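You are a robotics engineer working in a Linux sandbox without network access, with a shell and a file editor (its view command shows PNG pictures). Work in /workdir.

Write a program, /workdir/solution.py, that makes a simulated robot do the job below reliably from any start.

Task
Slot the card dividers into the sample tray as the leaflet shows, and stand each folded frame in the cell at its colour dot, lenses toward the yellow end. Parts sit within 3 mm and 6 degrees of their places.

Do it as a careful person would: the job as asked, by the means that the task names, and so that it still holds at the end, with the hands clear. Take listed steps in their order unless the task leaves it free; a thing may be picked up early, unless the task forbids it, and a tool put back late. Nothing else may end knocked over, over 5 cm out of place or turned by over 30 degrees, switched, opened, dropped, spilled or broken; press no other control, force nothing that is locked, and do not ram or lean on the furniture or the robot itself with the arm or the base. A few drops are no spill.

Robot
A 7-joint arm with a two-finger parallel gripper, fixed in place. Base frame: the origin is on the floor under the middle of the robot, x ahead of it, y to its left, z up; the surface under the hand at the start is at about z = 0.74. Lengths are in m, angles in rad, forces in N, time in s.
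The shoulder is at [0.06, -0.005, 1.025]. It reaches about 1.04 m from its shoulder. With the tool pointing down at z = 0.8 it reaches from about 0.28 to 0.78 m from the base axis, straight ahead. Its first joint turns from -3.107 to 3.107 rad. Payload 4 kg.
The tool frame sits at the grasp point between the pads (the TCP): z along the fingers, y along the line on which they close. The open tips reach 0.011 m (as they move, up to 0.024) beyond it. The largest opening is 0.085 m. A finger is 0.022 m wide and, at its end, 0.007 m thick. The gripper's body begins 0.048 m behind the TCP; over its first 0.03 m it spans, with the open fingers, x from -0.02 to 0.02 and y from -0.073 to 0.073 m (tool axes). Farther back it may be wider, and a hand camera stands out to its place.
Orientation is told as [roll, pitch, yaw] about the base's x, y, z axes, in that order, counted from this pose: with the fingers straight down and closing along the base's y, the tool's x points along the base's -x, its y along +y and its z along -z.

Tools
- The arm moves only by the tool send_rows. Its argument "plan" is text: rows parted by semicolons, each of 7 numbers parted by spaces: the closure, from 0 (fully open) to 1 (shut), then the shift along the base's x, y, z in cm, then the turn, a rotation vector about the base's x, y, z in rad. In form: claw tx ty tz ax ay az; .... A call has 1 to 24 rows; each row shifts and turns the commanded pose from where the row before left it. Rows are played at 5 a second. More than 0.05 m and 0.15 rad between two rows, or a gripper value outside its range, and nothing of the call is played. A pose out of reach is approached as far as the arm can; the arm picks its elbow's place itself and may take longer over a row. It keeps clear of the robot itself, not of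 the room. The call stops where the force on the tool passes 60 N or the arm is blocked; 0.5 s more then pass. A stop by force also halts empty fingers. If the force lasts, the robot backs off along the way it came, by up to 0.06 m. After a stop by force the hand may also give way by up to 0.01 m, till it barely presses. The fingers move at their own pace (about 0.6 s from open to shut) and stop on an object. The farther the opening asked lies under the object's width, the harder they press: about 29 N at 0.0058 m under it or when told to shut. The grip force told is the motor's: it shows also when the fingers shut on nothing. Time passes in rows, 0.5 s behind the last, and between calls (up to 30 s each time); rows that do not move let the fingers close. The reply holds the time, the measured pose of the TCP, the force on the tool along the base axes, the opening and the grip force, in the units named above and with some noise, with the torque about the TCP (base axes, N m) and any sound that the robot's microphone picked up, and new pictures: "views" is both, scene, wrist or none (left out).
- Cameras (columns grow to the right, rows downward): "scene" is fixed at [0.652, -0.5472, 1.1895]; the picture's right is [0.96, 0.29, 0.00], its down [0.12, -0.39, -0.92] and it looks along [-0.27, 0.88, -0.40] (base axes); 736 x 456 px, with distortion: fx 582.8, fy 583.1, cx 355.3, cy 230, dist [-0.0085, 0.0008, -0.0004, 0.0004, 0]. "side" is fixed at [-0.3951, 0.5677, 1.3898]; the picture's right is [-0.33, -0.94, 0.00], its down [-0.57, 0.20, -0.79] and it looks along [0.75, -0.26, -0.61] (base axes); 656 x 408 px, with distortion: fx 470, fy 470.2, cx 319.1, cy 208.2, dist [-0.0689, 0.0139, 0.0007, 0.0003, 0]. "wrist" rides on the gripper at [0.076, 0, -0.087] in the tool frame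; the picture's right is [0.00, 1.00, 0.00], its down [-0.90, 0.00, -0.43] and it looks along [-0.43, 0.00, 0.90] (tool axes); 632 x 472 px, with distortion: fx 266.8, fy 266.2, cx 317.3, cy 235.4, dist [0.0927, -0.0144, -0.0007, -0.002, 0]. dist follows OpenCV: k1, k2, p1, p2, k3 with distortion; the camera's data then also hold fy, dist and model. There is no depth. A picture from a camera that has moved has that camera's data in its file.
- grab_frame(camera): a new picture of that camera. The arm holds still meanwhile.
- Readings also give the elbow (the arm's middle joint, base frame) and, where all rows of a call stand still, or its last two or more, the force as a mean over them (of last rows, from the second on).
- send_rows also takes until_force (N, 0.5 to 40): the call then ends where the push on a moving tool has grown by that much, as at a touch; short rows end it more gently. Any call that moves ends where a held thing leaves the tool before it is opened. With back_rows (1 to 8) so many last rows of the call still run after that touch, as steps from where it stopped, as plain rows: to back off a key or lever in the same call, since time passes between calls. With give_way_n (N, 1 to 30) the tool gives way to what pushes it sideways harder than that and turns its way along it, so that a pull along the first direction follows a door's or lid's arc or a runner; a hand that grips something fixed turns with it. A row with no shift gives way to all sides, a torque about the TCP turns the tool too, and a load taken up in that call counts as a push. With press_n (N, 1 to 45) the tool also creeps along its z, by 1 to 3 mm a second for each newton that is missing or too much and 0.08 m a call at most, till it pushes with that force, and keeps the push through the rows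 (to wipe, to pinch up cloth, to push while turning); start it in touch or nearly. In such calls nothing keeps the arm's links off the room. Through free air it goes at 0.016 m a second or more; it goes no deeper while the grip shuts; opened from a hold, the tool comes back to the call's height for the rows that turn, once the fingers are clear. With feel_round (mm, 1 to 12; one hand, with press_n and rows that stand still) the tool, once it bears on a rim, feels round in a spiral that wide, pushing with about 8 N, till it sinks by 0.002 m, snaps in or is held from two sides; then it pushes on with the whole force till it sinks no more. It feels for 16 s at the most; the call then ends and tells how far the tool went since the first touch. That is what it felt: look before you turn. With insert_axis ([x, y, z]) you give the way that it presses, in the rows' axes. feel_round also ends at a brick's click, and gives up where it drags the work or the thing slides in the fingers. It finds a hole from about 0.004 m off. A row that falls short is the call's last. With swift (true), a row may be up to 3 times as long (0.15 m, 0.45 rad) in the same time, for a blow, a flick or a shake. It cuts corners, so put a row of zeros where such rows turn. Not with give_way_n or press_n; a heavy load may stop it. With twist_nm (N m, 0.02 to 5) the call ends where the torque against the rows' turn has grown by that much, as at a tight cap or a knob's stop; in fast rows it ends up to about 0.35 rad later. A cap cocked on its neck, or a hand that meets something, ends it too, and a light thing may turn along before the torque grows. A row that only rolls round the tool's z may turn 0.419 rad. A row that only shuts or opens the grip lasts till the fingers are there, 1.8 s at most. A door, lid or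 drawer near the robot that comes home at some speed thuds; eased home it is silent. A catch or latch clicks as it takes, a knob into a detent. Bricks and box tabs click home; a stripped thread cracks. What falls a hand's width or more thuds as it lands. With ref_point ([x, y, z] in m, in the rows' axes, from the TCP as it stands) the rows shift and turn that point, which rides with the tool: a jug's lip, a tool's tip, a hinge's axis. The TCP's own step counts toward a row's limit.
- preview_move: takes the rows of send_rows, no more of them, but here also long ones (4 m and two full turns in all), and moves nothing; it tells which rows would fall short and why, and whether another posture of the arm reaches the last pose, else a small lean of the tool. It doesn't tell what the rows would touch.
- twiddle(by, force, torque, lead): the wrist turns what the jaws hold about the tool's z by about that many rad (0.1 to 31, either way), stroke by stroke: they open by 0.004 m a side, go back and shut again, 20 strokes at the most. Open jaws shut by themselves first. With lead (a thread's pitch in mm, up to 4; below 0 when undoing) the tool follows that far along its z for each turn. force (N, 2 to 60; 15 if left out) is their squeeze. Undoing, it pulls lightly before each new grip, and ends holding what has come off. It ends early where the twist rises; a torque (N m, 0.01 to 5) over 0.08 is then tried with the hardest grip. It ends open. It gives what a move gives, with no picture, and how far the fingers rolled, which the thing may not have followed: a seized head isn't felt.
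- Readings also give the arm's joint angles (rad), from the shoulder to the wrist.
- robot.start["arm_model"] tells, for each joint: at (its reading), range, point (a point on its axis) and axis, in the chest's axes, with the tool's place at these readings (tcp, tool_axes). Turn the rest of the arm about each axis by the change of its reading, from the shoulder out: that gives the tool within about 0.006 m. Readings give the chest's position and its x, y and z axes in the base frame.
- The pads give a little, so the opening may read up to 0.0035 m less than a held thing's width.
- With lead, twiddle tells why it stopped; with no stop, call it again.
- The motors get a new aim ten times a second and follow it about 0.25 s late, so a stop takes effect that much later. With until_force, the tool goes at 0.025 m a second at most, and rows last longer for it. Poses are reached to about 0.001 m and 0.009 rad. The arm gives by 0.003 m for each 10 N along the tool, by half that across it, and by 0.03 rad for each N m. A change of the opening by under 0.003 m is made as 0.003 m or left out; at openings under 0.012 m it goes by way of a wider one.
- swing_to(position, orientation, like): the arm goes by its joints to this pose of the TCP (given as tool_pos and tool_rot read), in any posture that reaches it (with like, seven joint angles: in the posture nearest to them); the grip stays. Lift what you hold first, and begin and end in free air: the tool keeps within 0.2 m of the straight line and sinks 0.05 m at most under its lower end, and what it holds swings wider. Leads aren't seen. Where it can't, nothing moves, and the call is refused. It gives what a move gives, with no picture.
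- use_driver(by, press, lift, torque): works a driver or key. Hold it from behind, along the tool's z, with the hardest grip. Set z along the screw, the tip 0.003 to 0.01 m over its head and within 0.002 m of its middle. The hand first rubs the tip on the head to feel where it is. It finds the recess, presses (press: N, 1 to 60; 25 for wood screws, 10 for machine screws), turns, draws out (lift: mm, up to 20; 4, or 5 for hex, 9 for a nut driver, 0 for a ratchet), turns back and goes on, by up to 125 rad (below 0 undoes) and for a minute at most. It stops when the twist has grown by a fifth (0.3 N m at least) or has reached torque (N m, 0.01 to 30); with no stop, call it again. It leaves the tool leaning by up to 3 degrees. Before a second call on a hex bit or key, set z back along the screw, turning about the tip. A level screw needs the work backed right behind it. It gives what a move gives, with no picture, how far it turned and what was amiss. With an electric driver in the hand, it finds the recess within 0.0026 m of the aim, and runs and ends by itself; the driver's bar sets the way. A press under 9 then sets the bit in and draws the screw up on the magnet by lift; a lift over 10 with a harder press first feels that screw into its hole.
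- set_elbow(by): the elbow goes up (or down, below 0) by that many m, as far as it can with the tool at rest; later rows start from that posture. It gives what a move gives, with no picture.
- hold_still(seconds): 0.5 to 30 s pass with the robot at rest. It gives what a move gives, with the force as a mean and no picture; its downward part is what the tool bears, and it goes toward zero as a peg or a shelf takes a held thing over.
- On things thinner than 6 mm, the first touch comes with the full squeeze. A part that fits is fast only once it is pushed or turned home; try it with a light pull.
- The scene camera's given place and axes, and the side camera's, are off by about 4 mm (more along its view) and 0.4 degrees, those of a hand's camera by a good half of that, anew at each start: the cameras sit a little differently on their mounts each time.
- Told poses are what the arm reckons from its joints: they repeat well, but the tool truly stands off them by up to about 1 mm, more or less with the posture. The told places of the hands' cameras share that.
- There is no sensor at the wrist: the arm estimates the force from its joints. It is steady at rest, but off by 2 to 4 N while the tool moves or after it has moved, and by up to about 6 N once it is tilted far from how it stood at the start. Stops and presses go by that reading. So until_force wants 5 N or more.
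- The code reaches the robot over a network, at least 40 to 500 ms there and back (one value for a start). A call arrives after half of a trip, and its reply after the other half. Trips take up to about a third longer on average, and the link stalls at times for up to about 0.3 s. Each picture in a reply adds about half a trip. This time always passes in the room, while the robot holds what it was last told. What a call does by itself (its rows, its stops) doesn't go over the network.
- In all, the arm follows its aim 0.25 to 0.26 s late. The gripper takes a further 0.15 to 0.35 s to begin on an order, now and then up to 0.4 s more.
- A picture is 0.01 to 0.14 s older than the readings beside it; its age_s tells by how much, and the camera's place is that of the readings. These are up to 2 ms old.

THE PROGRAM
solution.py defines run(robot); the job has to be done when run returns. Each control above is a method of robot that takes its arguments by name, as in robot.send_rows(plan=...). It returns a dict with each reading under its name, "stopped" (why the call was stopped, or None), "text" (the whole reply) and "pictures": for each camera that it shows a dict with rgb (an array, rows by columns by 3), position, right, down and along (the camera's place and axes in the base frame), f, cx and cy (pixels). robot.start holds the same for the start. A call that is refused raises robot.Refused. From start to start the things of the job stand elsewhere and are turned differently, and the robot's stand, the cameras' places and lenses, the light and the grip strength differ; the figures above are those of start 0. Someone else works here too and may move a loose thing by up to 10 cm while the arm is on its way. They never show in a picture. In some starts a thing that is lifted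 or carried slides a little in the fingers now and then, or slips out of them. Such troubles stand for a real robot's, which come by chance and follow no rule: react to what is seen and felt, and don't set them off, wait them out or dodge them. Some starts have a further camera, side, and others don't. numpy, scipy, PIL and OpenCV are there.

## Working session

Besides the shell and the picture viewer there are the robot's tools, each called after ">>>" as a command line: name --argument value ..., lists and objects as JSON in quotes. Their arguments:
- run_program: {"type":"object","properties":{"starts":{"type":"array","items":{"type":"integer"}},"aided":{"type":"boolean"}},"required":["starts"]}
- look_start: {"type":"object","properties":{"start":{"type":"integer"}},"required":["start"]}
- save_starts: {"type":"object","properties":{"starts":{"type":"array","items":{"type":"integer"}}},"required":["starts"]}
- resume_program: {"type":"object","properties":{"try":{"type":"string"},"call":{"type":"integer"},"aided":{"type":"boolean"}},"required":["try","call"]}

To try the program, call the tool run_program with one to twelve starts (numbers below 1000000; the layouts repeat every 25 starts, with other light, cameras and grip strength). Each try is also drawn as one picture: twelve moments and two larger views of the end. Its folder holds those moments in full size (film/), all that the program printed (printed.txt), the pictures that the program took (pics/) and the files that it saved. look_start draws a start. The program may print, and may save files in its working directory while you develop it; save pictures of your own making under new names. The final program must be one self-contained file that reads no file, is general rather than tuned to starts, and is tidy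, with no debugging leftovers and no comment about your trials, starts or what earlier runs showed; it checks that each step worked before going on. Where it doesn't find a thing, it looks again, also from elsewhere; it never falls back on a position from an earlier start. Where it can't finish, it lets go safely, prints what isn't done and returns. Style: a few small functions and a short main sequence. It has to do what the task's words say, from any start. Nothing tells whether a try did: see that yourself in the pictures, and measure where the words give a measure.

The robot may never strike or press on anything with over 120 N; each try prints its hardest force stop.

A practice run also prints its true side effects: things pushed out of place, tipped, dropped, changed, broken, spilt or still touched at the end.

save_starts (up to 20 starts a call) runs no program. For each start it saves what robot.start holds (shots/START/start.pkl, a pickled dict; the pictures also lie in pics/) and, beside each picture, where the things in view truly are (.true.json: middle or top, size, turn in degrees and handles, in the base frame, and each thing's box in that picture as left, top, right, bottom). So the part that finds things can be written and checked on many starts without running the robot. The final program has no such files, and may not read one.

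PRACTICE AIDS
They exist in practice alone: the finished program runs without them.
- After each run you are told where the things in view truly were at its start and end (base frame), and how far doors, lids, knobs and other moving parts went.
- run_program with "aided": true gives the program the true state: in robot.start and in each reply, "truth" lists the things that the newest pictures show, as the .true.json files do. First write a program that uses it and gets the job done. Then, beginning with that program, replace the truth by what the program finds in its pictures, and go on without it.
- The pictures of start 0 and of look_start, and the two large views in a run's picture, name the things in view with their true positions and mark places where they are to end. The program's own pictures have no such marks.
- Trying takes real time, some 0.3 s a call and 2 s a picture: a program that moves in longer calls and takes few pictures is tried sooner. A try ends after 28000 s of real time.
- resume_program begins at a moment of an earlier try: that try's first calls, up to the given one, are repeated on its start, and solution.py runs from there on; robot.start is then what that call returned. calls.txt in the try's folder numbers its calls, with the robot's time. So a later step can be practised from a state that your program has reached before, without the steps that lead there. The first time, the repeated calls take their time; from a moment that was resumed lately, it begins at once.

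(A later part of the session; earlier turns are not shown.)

```bash
cd /workdir && ls && ls src src_054 dev && wc -l src/*.py solution.py dev/solution_054.py && diff -ru src_054 src | head -400
```

```text
dev
pics
runs
shots
solution.py
src
src_021
src_038
src_054
start0
v
dev:
aid.py
ba0.pkl
base.py
build.py
cam.py
cheat.py
check.py
ed.py
ends.py
ev.py
ex1.py
ex2.py
ex3.py
ex4.py
ex5.py
frame_ba.py
gather.py
geo.py
lay.py
lib.py
lm.py
mont.py
sf.py
slips.py
solution_023.py
solution_039.py
solution_047.py
solution_054.py
t_bench.py
t_bias.py
t_cal.py
t_cell.py
t_clear.py
t_col.py
t_cue.py
t_drop_last.py
t_e.py
t_end.py
t_ends.py
t_ends2.py
t_ends_set.py
t_fr.py
t_full.py
t_h2.py
t_hunt.py
t_ins.py
t_joint.py
t_leaf.py
t_lens.py
t_loose.py
t_loose2.py
t_ly.py
t_lysp.py
t_marg.py
t_mc.py
t_mc1.py
t_mount.py
t_moved.py
t_mv.py
t_notch.py
t_ob.py
t_pin.py
t_pink.py
t_pitch.py
t_pitch2.py
t_plan.py
t_post.py
t_reach.py
t_rib.py
t_room.py
t_spot.py
t_spot2.py
t_stage.py
t_story.py
t_sum.py
t_tin.py
t_top.py
t_tray.py
t_x.py
t_zoom.py
tl.py
tray_ba.py
tray_ba2.py
x_cdrop.py
x_drop.py
x_far.py
x_gap.py
x_low.py
x_moved.py
x_press.py
x_res.py
x_rest.py
x_right.py
x_scoop.py
x_seat.py
x_stand.py
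x_wound.py

src:
a_geometry.py
b_shapes.py
c_fit.py
d_spot.py
e_arm.py
f_bench.py
f_room.py
f_stray.py
g_cards.py
h_frames.py
z_main.py

src_054:
a_geometry.py
b_shapes.py
c_fit.py
d_spot.py
e_arm.py
f_bench.py
f_room.py
f_stray.py
g_cards.py
h_frames.py
z_main.py
    79 src/a_geometry.py
   188 src/b_shapes.py
   245 src/c_fit.py
   158 src/d_spot.py
   195 src/e_arm.py
   129 src/f_bench.py
    55 src/f_room.py
   185 src/f_stray.py
   159 src/g_cards.py
   133 src/h_frames.py
    40 src/z_main.py
  1688 solution.py
  1533 dev/solution_054.py
  4787 total
diff -ru src_054/b_shapes.py src/b_shapes.py
--- src_054/b_shapes.py	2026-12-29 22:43:03.171153098 +0000
+++ src/b_shapes.py	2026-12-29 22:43:03.237830826 +0000
@@ -17,6 +17,7 @@
 CARD_HEIGHT, HOLDER_TOP = 28 * MM, 13 * MM
 LONG_SLOTS, SHORT_SLOTS = np.array([19, -19]) * MM, np.array([72, 36, 0, -36, -72]) * MM    # in the holders
 TIP = 24.2 * MM         # of nearly shut fingers, below the TCP
+FOLD = np.radians(8)    # of a frame's outer temple
 
 
 def contrast(colours, step, lightness):
@@ -125,7 +126,7 @@
     rim = [(34.6 + sx * (14.3 + 0.9 * sz) + 11.6 * np.cos(t), 21.3 + sz * 7.5 + 11.6 * np.sin(t))
            for k, (sx, sz) in enumerate(((1, 1), (-1, 1), (-1, -1), (1, -1)))
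            for t in (k + np.linspace(0, 1, 5)) * np.pi / 2]
-    for side, fold in ((1, np.radians(8)), (-1, 0)):
+    for side, fold in ((1, FOLD), (-1, 0)):
         temple = [(side * (67.5 - s * np.cos(fold)), 5.5 + s * np.sin(fold), z)
                   for s, z in ((0, 32.1), (84, 32), (100, 24.8), (122, 3.7))]
         lines += [tube([(side * x, -3.9 - x / 36 + x * x / 670, z) for x, z in rim + rim[:1]], (2.1, 2.4, 2.1)),
@@ -168,8 +169,20 @@
 MIDDLE = pose(0, 5 * MM, 32 * MM)       # between a frame's bridge and its outer temple
 STANDING = pose()
 FACE_DOWN = pose(0, 21.3 * MM, 6.6 * MM, roll=np.pi / 2)
+FACE_UP = pose(0, -21.3 * MM, 16.3 * MM, roll=-np.pi / 2) @ pose(yaw=FOLD)
+FALLEN = FACE_DOWN, FACE_UP
 TOPPLED = pose(0, -27 * MM) @ FACE_DOWN     # from where it stood
 
 
+def lenses_up(T):
+    return T[2, 1] < -0.65
+
+
+def other_face(T):
+    """The pose of a fallen frame that has the same outline from above, but lies on its other face."""
+    now, then = FALLEN[::-1] if lenses_up(T) else FALLEN
+    return T @ inv(now) @ FLIPS[1] @ then
+
+
 def on_holder(T, holder):
     return (abs(inv(holder) @ T)[:2, 3] < SHORT_HOLDER.boxes[0][1][:2]).all()
diff -ru src_054/c_fit.py src/c_fit.py
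--- src_054/c_fit.py	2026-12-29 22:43:03.170983238 +0000
+++ src/c_fit.py	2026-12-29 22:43:03.232275602 +0000
@@ -117,7 +117,8 @@
 DROPPED = np.array([40, 40, 10, 1200, 120, 300]) * MM
 FAR_FLUNG = np.array([110, 110, 10, 1200, 120, 900]) * MM
 TUMBLED = np.array([5, 5, 5, 200, 50, 50]) * MM
-LYING_ANYWHERE = np.array([55, 1, 55, 10, 2000, 10]) * MM
+STANDING_ANYWHERE = np.array([45, 45, 1, 10, 10, 2000]) * MM
+LYING_ANYWHERE = np.array([45, 1, 45, 10, 2000, 10]) * MM
 
 
 def leeway(T):
diff -ru src_054/d_spot.py src/d_spot.py
--- src_054/d_spot.py	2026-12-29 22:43:03.170804028 +0000
+++ src/d_spot.py	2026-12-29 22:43:03.237021345 +0000
@@ -124,7 +124,8 @@
     """The pose that fits best for each colour of frame that stands or lies on the bench."""
     poses, shares = {}, dict.fromkeys(FRAMES, 0.33)
     guesses = list(plan.matches(wire_pattern(FRAMES["black"].points), FRAMES["black"], 10, 0.25))
-    guesses += [T @ flip @ FACE_DOWN for T in plan.matches(lens_pattern(), FOOTPRINT, 8, 0.3) for flip in FLIPS]
+    for T in plan.matches(lens_pattern(), FOOTPRINT, 8, 0.3):
+        guesses += [T @ flip @ rest for flip in FLIPS for rest in FALLEN]
     for T in guesses:
         views = plan.nearest(T)
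         colour = list(FRAMES)[colour_misfit(views, T).argmin()]
diff -ru src_054/f_bench.py src/f_bench.py
--- src_054/f_bench.py	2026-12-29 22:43:03.170870658 +0000
+++ src/f_bench.py	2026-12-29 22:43:28.528189755 +0000
@@ -4,6 +4,10 @@
 
 NUDGES = [pose(x * MM, y * MM) for x, y in ((0, 0), (0, 12), (0, -12), (12, 0), (-12, 0))]
 
+# Where a frame may land off the bench: on what, how far along that, and at what height standing and lying.
+PERCHES = [("short holder", 0, HOLDER_TOP, HOLDER_TOP)] + [
+    ("tray", x * PITCH, FLOOR, FLOOR + CARD_HEIGHT) for x in (2, 0, -2)]
+
 
 class Bench:
     """Keeps the things' poses and the cards in them, and looks for a thing that is not where it was."""
@@ -62,14 +66,17 @@
         return self.poses[name]
 
     def seek_on_top(self, colour):
-        """Searches the newest survey for a frame that has fallen on the short holder or on the dividers."""
-        for name, top in (("short holder", HOLDER_TOP), ("tray", FLOOR + CARD_HEIGHT)):
-            if name in self.poses:
-                T = raised(self.poses[name], top) @ FACE_DOWN
-                view = min(self.views, key=lambda view: norm(view.eye - T[:3, 3]))
-                found = fit_frame(view, FRAMES[colour], T, self.scene(name), LYING_ANYWHERE, 4000)
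-                if found.share > 0.5:
-                    self.poses[colour] = slid(T, found.pose)
+        """Looks for a frame that has fallen on the short holder, into a cell or on the dividers."""
+        for name, x, floor, top in PERCHES:
+            view = self.visit(name, self.easiest(name, [pose(x) @ flip @ pose(0.03, 0, 0.17) for flip in FLIPS]))
+            guesses = [(pose(x, 0, floor, -np.pi / 2), STANDING_ANYWHERE)]
+            guesses += [(pose(x, 0, top) @ rest, LYING_ANYWHERE) for rest in FALLEN]
+            guesses = [(self.poses[name] @ T, spread) for T, spread in guesses]
+            found, T = max(((fit_frame(view, FRAMES[colour], T, self.scene(name), spread, 4000), T)
+                            for T, spread in guesses), key=lambda option: option[0].share * option[0].count)
+            if found.share > 0.45 and found.count > 120:
+                self.poses[colour] = slid(T, found.pose)
+                return
 
     def measure(self, name, view, others=()):
         """Fits a thing near its last pose; tells whether it is there, and else forgets that pose."""
@@ -77,8 +84,8 @@
         if name in FRAMES:
             scene = [part for other in self.cards if other in self.poses for part in self.scene(other)]
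             found = fit_frame(view, FRAMES[name], T, scene, leeway(T))
-            if found.share < 0.42 and upright(T):
-                T = T @ TOPPLED
+            if found.share < 0.42:
+                T = T @ TOPPLED if upright(T) else other_face(T)
                 found = fit_frame(view, FRAMES[name], T, scene, LYING)
         else:
             scene = [*self.scene(name)[1:], *others]
diff -ru src_054/h_frames.py src/h_frames.py
--- src_054/h_frames.py	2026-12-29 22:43:03.171217208 +0000
+++ src/h_frames.py	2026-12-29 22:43:03.238938076 +0000
@@ -23,12 +23,18 @@
 
 
 def fallen_grip(T):
-    """For a fallen frame: across a lens, leaning so that it can be set upright; out of reach, by both temples."""
-    hand = pose(-34.6 * MM, -7 * MM, 20.5 * MM, np.pi / 2, np.radians(74)) @ pose(11 * MM, 0, 18.3 * MM)
+    """For a fallen frame: along a lens, leaning so that it can be set upright; out of reach, by what lies on top."""
+    if lenses_up(T):
+        tips = pose(-34.6 * MM, 6 * MM, 20.5 * MM, -np.pi / 2, np.radians(66))
+        other = Grip(pose(-34.6 * MM, 4 * MM, 21.3 * MM, roll=np.pi / 2) @ pose(z=20 * MM), 53 * MM, FACE_UP)
+    else:
+        tips = pose(-34.6 * MM, -7 * MM, 20.5 * MM, np.pi / 2, np.radians(74))
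+        other = Grip(MIDDLE @ pose(roll=-np.pi / 2) @ pose(z=TIP - 3 * MM), 16 * MM, FACE_DOWN)
+    hand = tips @ pose(11 * MM, 0, 18.3 * MM)
     if stretch(T @ hand @ pose(z=0.03)) < REACH:
         return Grip(hand, 63 * MM, STANDING)
-    hands = [MIDDLE @ pose(roll=-np.pi / 2) @ pose(z=TIP - 3 * MM) @ flip for flip in FLIPS]
-    return Grip(inv(T) @ leaned(min((T @ hand for hand in hands), key=effort), TIP - 8 * MM), 16 * MM, FACE_DOWN)
+    hand = min((T @ other.pose @ flip for flip in FLIPS), key=effort)
+    return other._replace(pose=inv(T) @ leaned(hand, TIP - 8 * MM))
 
 
 class Frame:
@@ -64,7 +70,7 @@
             T = bench.locate(self.colour)
             grip = bridge_grip(T, target) if upright(T) else fallen_grip(T)
             arm.travel(min((raised(T @ grip.pose @ pose(0.03, y), 0.06) for y in (0.055, -0.055)), key=stretch))
-            if bench.measure(self.colour, arm.look()) and upright(bench.poses[self.colour]) == upright(T):
+            if bench.measure(self.colour, arm.look()) and bench.poses[self.colour][2, :3] @ T[2, :3] > 0.9:
                 held = self.pinch(bench.poses[self.colour], grip, 0.06)
                 return self.in_hand(arm.look(), held, ()), grip
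         raise Trouble("it did not show where it was")
@@ -74,7 +80,11 @@
         by_lens = abs(held[1, 0]) > 0.5
         lean = pose(roll=np.radians(4) * by_lens)
         self.arm.trim(leaned(raised(T @ lean @ inv(held), height), -held[2, 3]), FINE)
-        self.arm.touch(raised(self.arm.aim, -height - 1 * MM), 20 * MM)    # landing on one end, it is pushed level
+        down = raised(self.arm.aim, -height - 1 * MM)
+        if by_lens:
+            self.arm.feel(down)
+        else:
+            self.arm.touch(down, 20 * MM)       # landing on one end, it is pushed level
         self.arm.release(5 * MM if by_lens else 4 * MM)
         self.bench.poses[self.colour] = T
 
@@ -90,7 +100,8 @@
         others = [T for colour, T in bench.poses.items() if colour in FRAMES and colour != self.colour]
         if bench.cards["short holder"] or any(on_holder(T, holder) for T in others):
             raise Trouble("there is no free place to set it down")
-        places = [holder @ pose(z=HOLDER_TOP, yaw=k * np.pi / 60) @ pose(0, 25 * MM) @ rest for k in range(120)]
+        aside = pose(0, 26 * MM * held[2, 1], HOLDER_TOP)
+        places = [holder @ pose(yaw=k * np.pi / 60) @ aside @ rest for k in range(120)]
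         T = min(places, key=lambda T: effort(raised(T @ inv(held), 0.045)) + abs(polar(T @ inv(held))[3]))
         arm.travel(raised(T @ inv(held), 0.045))
         self.set_down(T, self.in_hand(arm.look(), held, bench.scene("short holder")))
```

```bash
cd /workdir && cat src/h_frames.py src/e_arm.py dev/x_gap.py dev/x_rest.py
```

```text
# ---------------------------------------------------------------- the frames

LOOSE = np.array([5, 3, 3, 200, 100, 120]) * MM
IN_CELL = np.array([6, 6, 0.5, 2, 2, 100]) * MM
HOVER = 33 * MM         # a frame is set down from this height
SKEW = np.radians(-2)   # of the fingers on a frame, between its bridge and its slanting outer temple

# The hand in a frame's axes, the opening to come with, and how the frame rests when it is set down.
Grip = namedtuple("Grip", "pose opening rest")


def bridge_grip(T, target):
    """For a standing frame: one finger before the bridge and one behind the temples, as upright as reach allows."""
    def hand(flip, pitch, roll):
        return MIDDLE @ pose(yaw=SKEW, roll=roll) @ pose(yaw=flip, pitch=pitch) @ pose(z=TIP - 9 * MM)

    options = [(flip, pitch, roll) for flip in (0, np.pi) for pitch in np.radians(range(-28, 29, 2))
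               for roll in np.radians(range(-24, 25, 3))]
    return Grip(hand(*min(options, key=lambda o: effort(T @ hand(*o)) + 2.5 * o[1] ** 2 + 5 * o[2] ** 2
                          + min(1.5, effort(raised(target, HOVER) @ hand(*o[:2], 0))))), 33 * MM, STANDING)


def fallen_grip(T):
    """For a fallen frame: along a lens, leaning so that it can be set upright; out of reach, by what lies on top."""
    if lenses_up(T):
        tips = pose(-34.6 * MM, 6 * MM, 20.5 * MM, -np.pi / 2, np.radians(66))
        other = Grip(pose(-34.6 * MM, 4 * MM, 21.3 * MM, roll=np.pi / 2) @ pose(z=20 * MM), 53 * MM, FACE_UP)
    else:
        tips = pose(-34.6 * MM, -7 * MM, 20.5 * MM, np.pi / 2, np.radians(74))
        other = Grip(MIDDLE @ pose(roll=-np.pi / 2) @ pose(z=TIP - 3 * MM), 16 * MM, FACE_DOWN)
    hand = tips @ pose(11 * MM, 0, 18.3 * MM)
    if stretch(T @ hand @ pose(z=0.03)) < REACH:
        return Grip(hand, 63 * MM, STANDING)
    hand = min((T @ other.pose @ flip for flip in FLIPS), key=effort)
    return other._replace(pose=inv(T) @ leaned(hand, TIP - 8 * MM))


class Frame:
    """A frame that goes into the cell at its dot, with its lenses toward the yellow end."""

    def __init__(self, bench, colour, index):
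        self.bench, self.arm, self.colour, self.name = bench, bench.arm, colour, f"{colour} frame"
        self.cell = pose((index - 2.5) * PITCH - 8.3 * MM, 0, FLOOR, -np.pi / 2)
        self.off = None

    def pinch(self, T, grip, lift):
        """Comes down on the frame along the fingers and takes it; gives its pose in the hand."""
        arm, hand = self.arm, leaned(T @ grip.pose, TIP)
        over = leaned(hand @ pose(z=0.03), TIP)
        arm.open_to(grip.opening)
        arm.travel(over)
        arm.trim(over, FINE)
        arm.touch(hand @ inv(over) @ arm.aim)
        arm.grip(grip.opening - 15 * MM, grip.opening - 2 * MM)
        held = inv(arm.hand) @ T
        arm.lift(lift)
        return held

    def in_hand(self, view, held, scene):
        """Measures how the frame sits in the fingers, which may have set it square to them."""
        found = fit_frame(view, FRAMES[self.colour], view.hand @ held, scene, LOOSE)
        return inv(view.hand) @ found.pose if found.share > 0.4 else held

    def take(self, target):
        """Takes the frame from where it stands or lies; gives its pose in the hand, and the grip."""
        bench, arm = self.bench, self.arm
        for _ in range(3):
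            T = bench.locate(self.colour)
            grip = bridge_grip(T, target) if upright(T) else fallen_grip(T)
            arm.travel(min((raised(T @ grip.pose @ pose(0.03, y), 0.06) for y in (0.055, -0.055)), key=stretch))
            if bench.measure(self.colour, arm.look()) and bench.poses[self.colour][2, :3] @ T[2, :3] > 0.9:
                held = self.pinch(bench.poses[self.colour], grip, 0.06)
                return self.in_hand(arm.look(), held, ()), grip
        raise Trouble("it did not show where it was")

    def set_down(self, T, held, height=HOVER):
        """Lowers the held frame from a height until it rests, and lets go; held by a lens, it lands rims first."""
        by_lens = abs(held[1, 0]) > 0.5
        lean = pose(roll=np.radians(4) * by_lens)
        self.arm.trim(leaned(raised(T @ lean @ inv(held), height), -held[2, 3]), FINE)
        down = raised(self.arm.aim, -height - 1 * MM)
        if by_lens:
            self.arm.feel(down)
        else:
            self.arm.touch(down, 20 * MM)       # landing on one end, it is pushed level
        self.arm.release(5 * MM if by_lens else 4 * MM)
        self.bench.poses[self.colour] = T

    def carry(self, held):
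        """Carries the held frame into its cell."""
        bench = self.bench
        view = bench.visit("tray", raised(self.cell @ inv(held), 0.045))
        self.set_down(bench.poses["tray"] @ self.cell, self.in_hand(view, held, bench.scene("tray")))

    def stage(self, held, rest):
        """Sets the held frame on the empty short holder, with the hand over the edge, to take it afresh."""
        bench, arm, holder = self.bench, self.arm, self.bench.locate("short holder")
        others = [T for colour, T in bench.poses.items() if colour in FRAMES and colour != self.colour]
        if bench.cards["short holder"] or any(on_holder(T, holder) for T in others):
            raise Trouble("there is no free place to set it down")
        aside = pose(0, 26 * MM * held[2, 1], HOLDER_TOP)
        places = [holder @ pose(yaw=k * np.pi / 60) @ aside @ rest for k in range(120)]
        T = min(places, key=lambda T: effort(raised(T @ inv(held), 0.045)) + abs(polar(T @ inv(held))[3]))
        arm.travel(raised(T @ inv(held), 0.045))
        self.set_down(T, self.in_hand(arm.look(), held, bench.scene("short holder")))

    def move(self):
        target = self.bench.locate("tray") @ self.cell
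        if self.off is not None:
            grip = bridge_grip(target, target)._replace(opening=29 * MM)
            back = pose(0, max(0, 1.3 * MM - self.off[1, 3]))      # keeps the front finger off the divider
            return self.set_down(target, self.pinch(target @ back @ self.off, grip, 5 * MM), 5 * MM)
        for _ in range(4):
            held, grip = self.take(target)
            square = upright(held) and abs(held[1, 2]) < 0.14
            if square and stretch(raised(target @ inv(held), HOVER)) < REACH + 15 * MM:
                return self.carry(held)
            self.stage(held, grip.rest)
        return None

    def is_home(self):
        """Looks into the cell; keeps how far off the frame is, if it stands there."""
        bench, self.off = self.bench, None
        stances = [self.cell @ MIDDLE @ pose(yaw=yaw) @ pose(0.025, 0, 0.075) for yaw in CROSSWISE]
        view = bench.visit("tray", bench.easiest("tray", stances))
        target = bench.poses["tray"] @ self.cell
        found = fit_frame(view, FRAMES[self.colour], target, bench.scene("tray"), IN_CELL)
        if found.share < 0.45:
            return False
        self.off = inv(target) @ slid(target, found.pose)
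        return norm(self.off[:2, 3]) < 1.8 * MM and abs(yaw_of(self.off)) < np.radians(3)


# ---------------------------------------------------------------- the arm

SHOULDER = np.array([0.06, 0.0, 1.025])
WRIST = np.array([0, 0, 0.3095])    # the wrist's centre in the hand frame
NEAREST, REACH = 0.28, 0.72         # from the shoulder to the wrist
STROKE = 85.1 * MM
CRUISE, SURVEY_HEIGHT = TABLE + 0.12, TABLE + 0.34
SAFE_RADIUS = 0.62                  # from the shoulder's axis; the leaflet stands beyond it
LEFTMOST = np.radians(90)           # the robot's mast comes near the elbow beyond this azimuth
ROUGH = np.array([1.2, 1.2, 1.2, 12, 12, 12]) * MM
FINE = np.array([0.7, 0.7, 1.2, 12, 12, 12]) * MM


def polar(T, near=0.0):
    """A hand pose as azimuth, radius, height, the wrist's turn (within half a turn of near), pitch and roll."""
    x, y, z = T[:3, 3] - [*SHOULDER[:2], 0]
    roll, pitch, yaw = Rotation.from_matrix(T[:3, :3]).as_euler("xyz")
    wrist = apply(T, WRIST) - SHOULDER
    azimuth = np.arctan2(y, x)
    middle = near + wrap(np.arctan2(wrist[1], wrist[0]) - azimuth)
    return np.array([azimuth, np.hypot(x, y), z, middle + wrap(yaw - azimuth + np.pi - middle), pitch, roll])


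def from_polar(azimuth, radius, z, turn, pitch=0.0, roll=0.0):
    x, y = SHOULDER[:2] + radius * np.array([np.cos(azimuth), np.sin(azimuth)])
    return pose(x, y, z, azimuth + turn - np.pi, pitch, roll)


def stretch(T):
    return norm(apply(T, WRIST) - SHOULDER)


def effort(T):
    """How awkward a hand pose is: too far or too near, or near the end of the wrist's turn."""
    return 100 * max(0, stretch(T) - REACH, NEAREST - stretch(T)) + (polar(T)[3] / np.pi) ** 6


def leaned(T, depth=0.0):
    """The hand pose, leaned outward about a point that deep under the TCP just far enough to be in reach."""
    pivot = apply(T, np.array([0, 0, -depth]))
    axis = unit(np.cross(pivot - SHOULDER, [0, 0, 1]))
    for angle in np.radians(range(45)):
        lean = pose(*pivot) @ step_pose(np.r_[0, 0, 0, axis * angle]) @ pose(*-pivot) @ T
        if stretch(lean) <= REACH:
            break
    return lean


class Arm:
    """Moves the hand; keeps the commanded pose, the newest readings, and where it took and last held a thing."""

    def __init__(self, robot):
        self.robot, self.readings = robot, robot.start
        self.aim, self.claw, self.mount = self.hand, 0.0, MOUNT
        self.taken_at = self.held_at = None

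    @property
    def hand(self):
        roll, pitch, yaw = self.readings["tool_rot"]
        return pose(*self.readings["tool_pos"], yaw, pitch, roll)

    @property
    def width(self):
        return self.readings["grip_width"]

    @property
    def stance(self):
        """The commanded pose in polar form; the last joint tells which way round the wrist has gone."""
        return polar(self.aim, np.clip(self.readings["joint angles"][6], -1, 1))

    def play(self, poses, **options):
        """Plays one row for each pose; tells whether the last one was reached."""
        for first in range(0, len(poses), 24):
            rows = []
            for T in poses[first:first + 24]:
                turn = Rotation.from_matrix(T[:3, :3] @ self.aim[:3, :3].T).as_rotvec()
                rows.append(" ".join(f"{v:.5f}" for v in (self.claw, *100 * (T - self.aim)[:3, 3], *turn)))
                self.aim = T
            self.readings = self.robot.send_rows(plan="; ".join(rows), **options)
            short = self.readings["stopped"] or (abs(pose_step(inv(self.aim) @ self.hand)) > 8 * ROUGH).any()
            if short:
                self.aim = self.hand
            if self.taken_at is not None:
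                self.held_at = self.hand
                if self.width < 1 * MM or "left the tool" in str(short):
                    self.taken_at = None
                    raise Trouble("it slipped out of the fingers")
            if short:
                return False
        return True

    def line(self, *stops, step=0.03, **options):
        """Moves straight from pose to pose."""
        poses = [self.aim]
        for T in stops:
            start, whole = poses[-1], pose_step(inv(poses[-1]) @ T)
            count = int(max(norm(whole[:3]) / step, norm(whole[3:]) / 0.12)) + 1
            poses += [start @ step_pose(whole * (k + 1) / count) for k in range(count)]
        return self.play(poses[1:], **options)

    def feel(self, *stops):
        """Moves gently from pose to pose, and stops at a touch."""
        return self.line(*stops, step=4 * MM, until_force=7)

    def touch(self, T, early=2 * MM):
        """Moves gently to a pose where the fingers, or what they hold, may bear on something, at most that early."""
        if self.feel(pose(*4 * MM * unit((self.aim - T)[:3, 3])) @ T):
            self.line(T)
        elif norm((T - self.hand)[:3, 3]) < early:
            self.line(T, step=4 * MM, until_force=14)
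        else:
            raise Trouble("something was in the way")

    def lift(self, by):
        self.line(leaned(raised(self.aim, by)))

    def arc(self, *stops):
        """Moves round the shoulder through poses in polar form, so the wrist turns the way that its joint allows."""
        poses, start = [], self.stance
        for end in map(np.array, stops):
            change = abs(end - start)
            length = norm([change[0] * max(start[1], end[1]), change[1], change[2]])
            count = int(max(length / 0.04, (change[0] + change[3:].sum()) / 0.14)) + 1
            poses += [from_polar(*p) for p in np.linspace(start, end, count + 1)[1:]]
            start = end
        if not self.play(poses):
            raise Trouble("the arm did not get there")

    def travel(self, T):
        """Goes to a pose over the things on the bench, and on the near side of the leaflet."""
        start = self.stance
        end = polar(T, np.clip(start[3], -0.1, 0.1))
        z, radius, way = max(start[2], end[2]), min(start[1], end[1], SAFE_RADIUS), []
        if norm((T - self.aim)[:3, 3]) > 0.13 or norm((end - start)[3:]) > 0.6:
            way = [(p[0], radius, max(z, CRUISE), np.clip(p[3], -3, 3), 0, 0) for p in (start, end)]
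            z = CRUISE
        up, down = (polar(leaned(raised(P, max(0, z - p[2]))), p[3]) for P, p in ((self.aim, start), (T, end)))
        self.arc(up, *way, down, polar(leaned(T), end[3]))

    def trim(self, T, tolerance=ROUGH):
        """Moves to a pose in free air, and takes out what the arm is off by."""
        self.line(T)
        for _ in range(6):
            off = pose_step(inv(T) @ self.hand)
            if (abs(off) > 8 * ROUGH).any():
                raise Trouble("the arm did not get there")
            if (abs(off) < tolerance).all():
                return
            self.line(self.aim @ step_pose(-0.7 * off))

    def unwind(self):
        """Swings by the joints, high over the bench, into the posture with the elbow up, if there is a way there."""
        self.lift(SURVEY_HEIGHT - self.aim[2, 3])
        azimuth = min(polar(self.hand)[0], LEFTMOST - 0.3)
        T, posture = from_polar(azimuth, 0.5, SURVEY_HEIGHT, np.pi / 2), [azimuth, 0.5, 0, 1.3, 0, 1.3, np.pi / 2]
        with suppress(self.robot.Refused):
            self.readings = self.robot.swing_to(position=T[:3, 3].tolist(), orientation=[0, 0, yaw_of(T)], like=posture)
        self.aim = self.hand

    def open_to(self, width):
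        self.claw, self.taken_at = 1 - width / STROKE, None
        self.play([self.aim])

    def grip(self, thinnest, thickest):
        """Shuts the fingers, and checks that what they hold is as thick as it should be."""
        before = self.width
        self.open_to(0)
        if not thinnest < self.width < thickest:
            self.open_to(before)
            raise Trouble("the fingers missed it")
        self.taken_at = self.held_at = self.aim

    def release(self, by=5 * MM):
        """Opens the fingers a little, and draws them out."""
        self.open_to(self.width + by)
        self.line(leaned(self.aim @ pose(z=0.045)))

    def back_off(self):
        """Puts a held thing back where it came from, takes the hand up, and rights an arm that has wound itself up."""
        with suppress(Trouble):
            if self.taken_at is not None:
                self.travel(raised(self.taken_at, 0.05))
                self.feel(self.taken_at)
                self.release()
        self.lift(max(0.02, CRUISE - self.aim[2, 3]))
        joints = self.readings["joint angles"]
        if self.taken_at is None and (joints[5] < 0 or abs(joints[2]) > 1.4 or abs(joints[6]) > 3):
            with suppress(Trouble):
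                self.travel(from_polar(self.stance[0], 0.5, SURVEY_HEIGHT, np.clip(self.stance[3], -2, 2)))
            self.unwind()

    def look(self):
        return View(self.robot.grab_frame(camera="wrist")["pictures"]["wrist"], self.mount, self.width)


def _run(robot):
    arm = Arm(robot); bench = Bench(arm); arm.mount=np.array([[-0.00030385596962004816, 0.9041283991051209, 0.42726074662103153, -0.07409217748575044], [0.999995687436243, 0.0015227918618517173, -0.0025112176053845767, 0.001722904776602295], [-0.002921092341204148, 0.42725814098336035, -0.9041249627031529, 0.08626229319241041], [0.0, 0.0, 0.0, 1.0]]); arm.claw = 1 - arm.width / STROKE
    bench.poses.update({k:np.array(v) for k,v in {'tray': [[0.5272218153286036, 0.8497276960542193, 0.0, 0.5082949099605928], [-0.8497276960542192, 0.5272218153286032, 0.0, 0.3849581000922734], [0.0, 0.0, 0.9999999999999993, 0.74], [0.0, 0.0, 0.0, 1.0]], 'long holder': [[0.7725260998515885, 0.6349830116216445, 0.0, 0.3093384738786483], [-0.6349830116216446, 0.7725260998515885, 0.0, 0.2835907196007151], [0.0, 0.0, 1.0, 0.74], [0.0, 0.0, 0.0, 1.0]], 'short holder': [[-0.1984623687889555, 0.9801085083676587, 0.0, 0.2865387132390423], [-0.9801085083676587, -0.19846236878895548, 0.0, 0.6543598746824908], [0.0, 0.0, 1.0, 0.74], [0.0, 0.0, 0.0, 1.0]]}.items()}); bench.cards["short holder"]=[]; bench.cards["long holder"]=[]
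    T=np.array([[-0.8169232589624946, 0.11247391829012024, -0.5656730563413502, 0.2868867398147021], [0.5575411578224824, -0.0969891891281162, -0.8244640407720862, 0.6763819480602717], [-0.14759487220111273, -0.9889098618664582, 0.01652388583836552, 0.7695764143412839], [0.0, 0.0, 0.0, 1.0]]); bench.poses['red']=T=slid(raised(bench.poses['short holder'],HOLDER_TOP)@FACE_UP,T)
    arm.open_to(63*MM)
    for dx,dz in ((0,0),(-1,0),(-2,0),(-3,0),(1,0),(0,-3),(0,-6),(-1,-3)):
        hand=T@pose(dx*MM,0,dz*MM)@fallen_grip(T).pose; over=hand@pose(z=.03)
        arm.travel(over); arm.trim(over,FINE); bench.measure('red',arm.look())
        P_=bench.poses['red']
        ok=arm.feel(hand@inv(over)@arm.aim)
        print(dx,dz,'refit',show(inv(T)@P_),ok,'tips in frame',(apply(inv(P_)@arm.hand,np.array([-.011,0,-.0183]))/MM).round(1))
        arm.line(over); bench.measure('red',arm.look()); T=bench.poses['red']

# resume with all dividers in: places the frames that are not home (practice only)
def _run(robot):
    arm = Arm(robot); bench = Bench(arm)
    bench.cards = {"tray": [(d.card, d.seat) for d in dividers(bench)], "long holder": [], "short holder": []}
    arm.claw = 1 - arm.width / STROKE
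    bench.get_ready()
    frames = [Frame(bench, colour, index) for index, colour in enumerate(bench.dots)]
    print({p.name: r for p, r in place(arm, [frame for frame in frames if not attempt(arm, frame.is_home)[0]]).items()})
```

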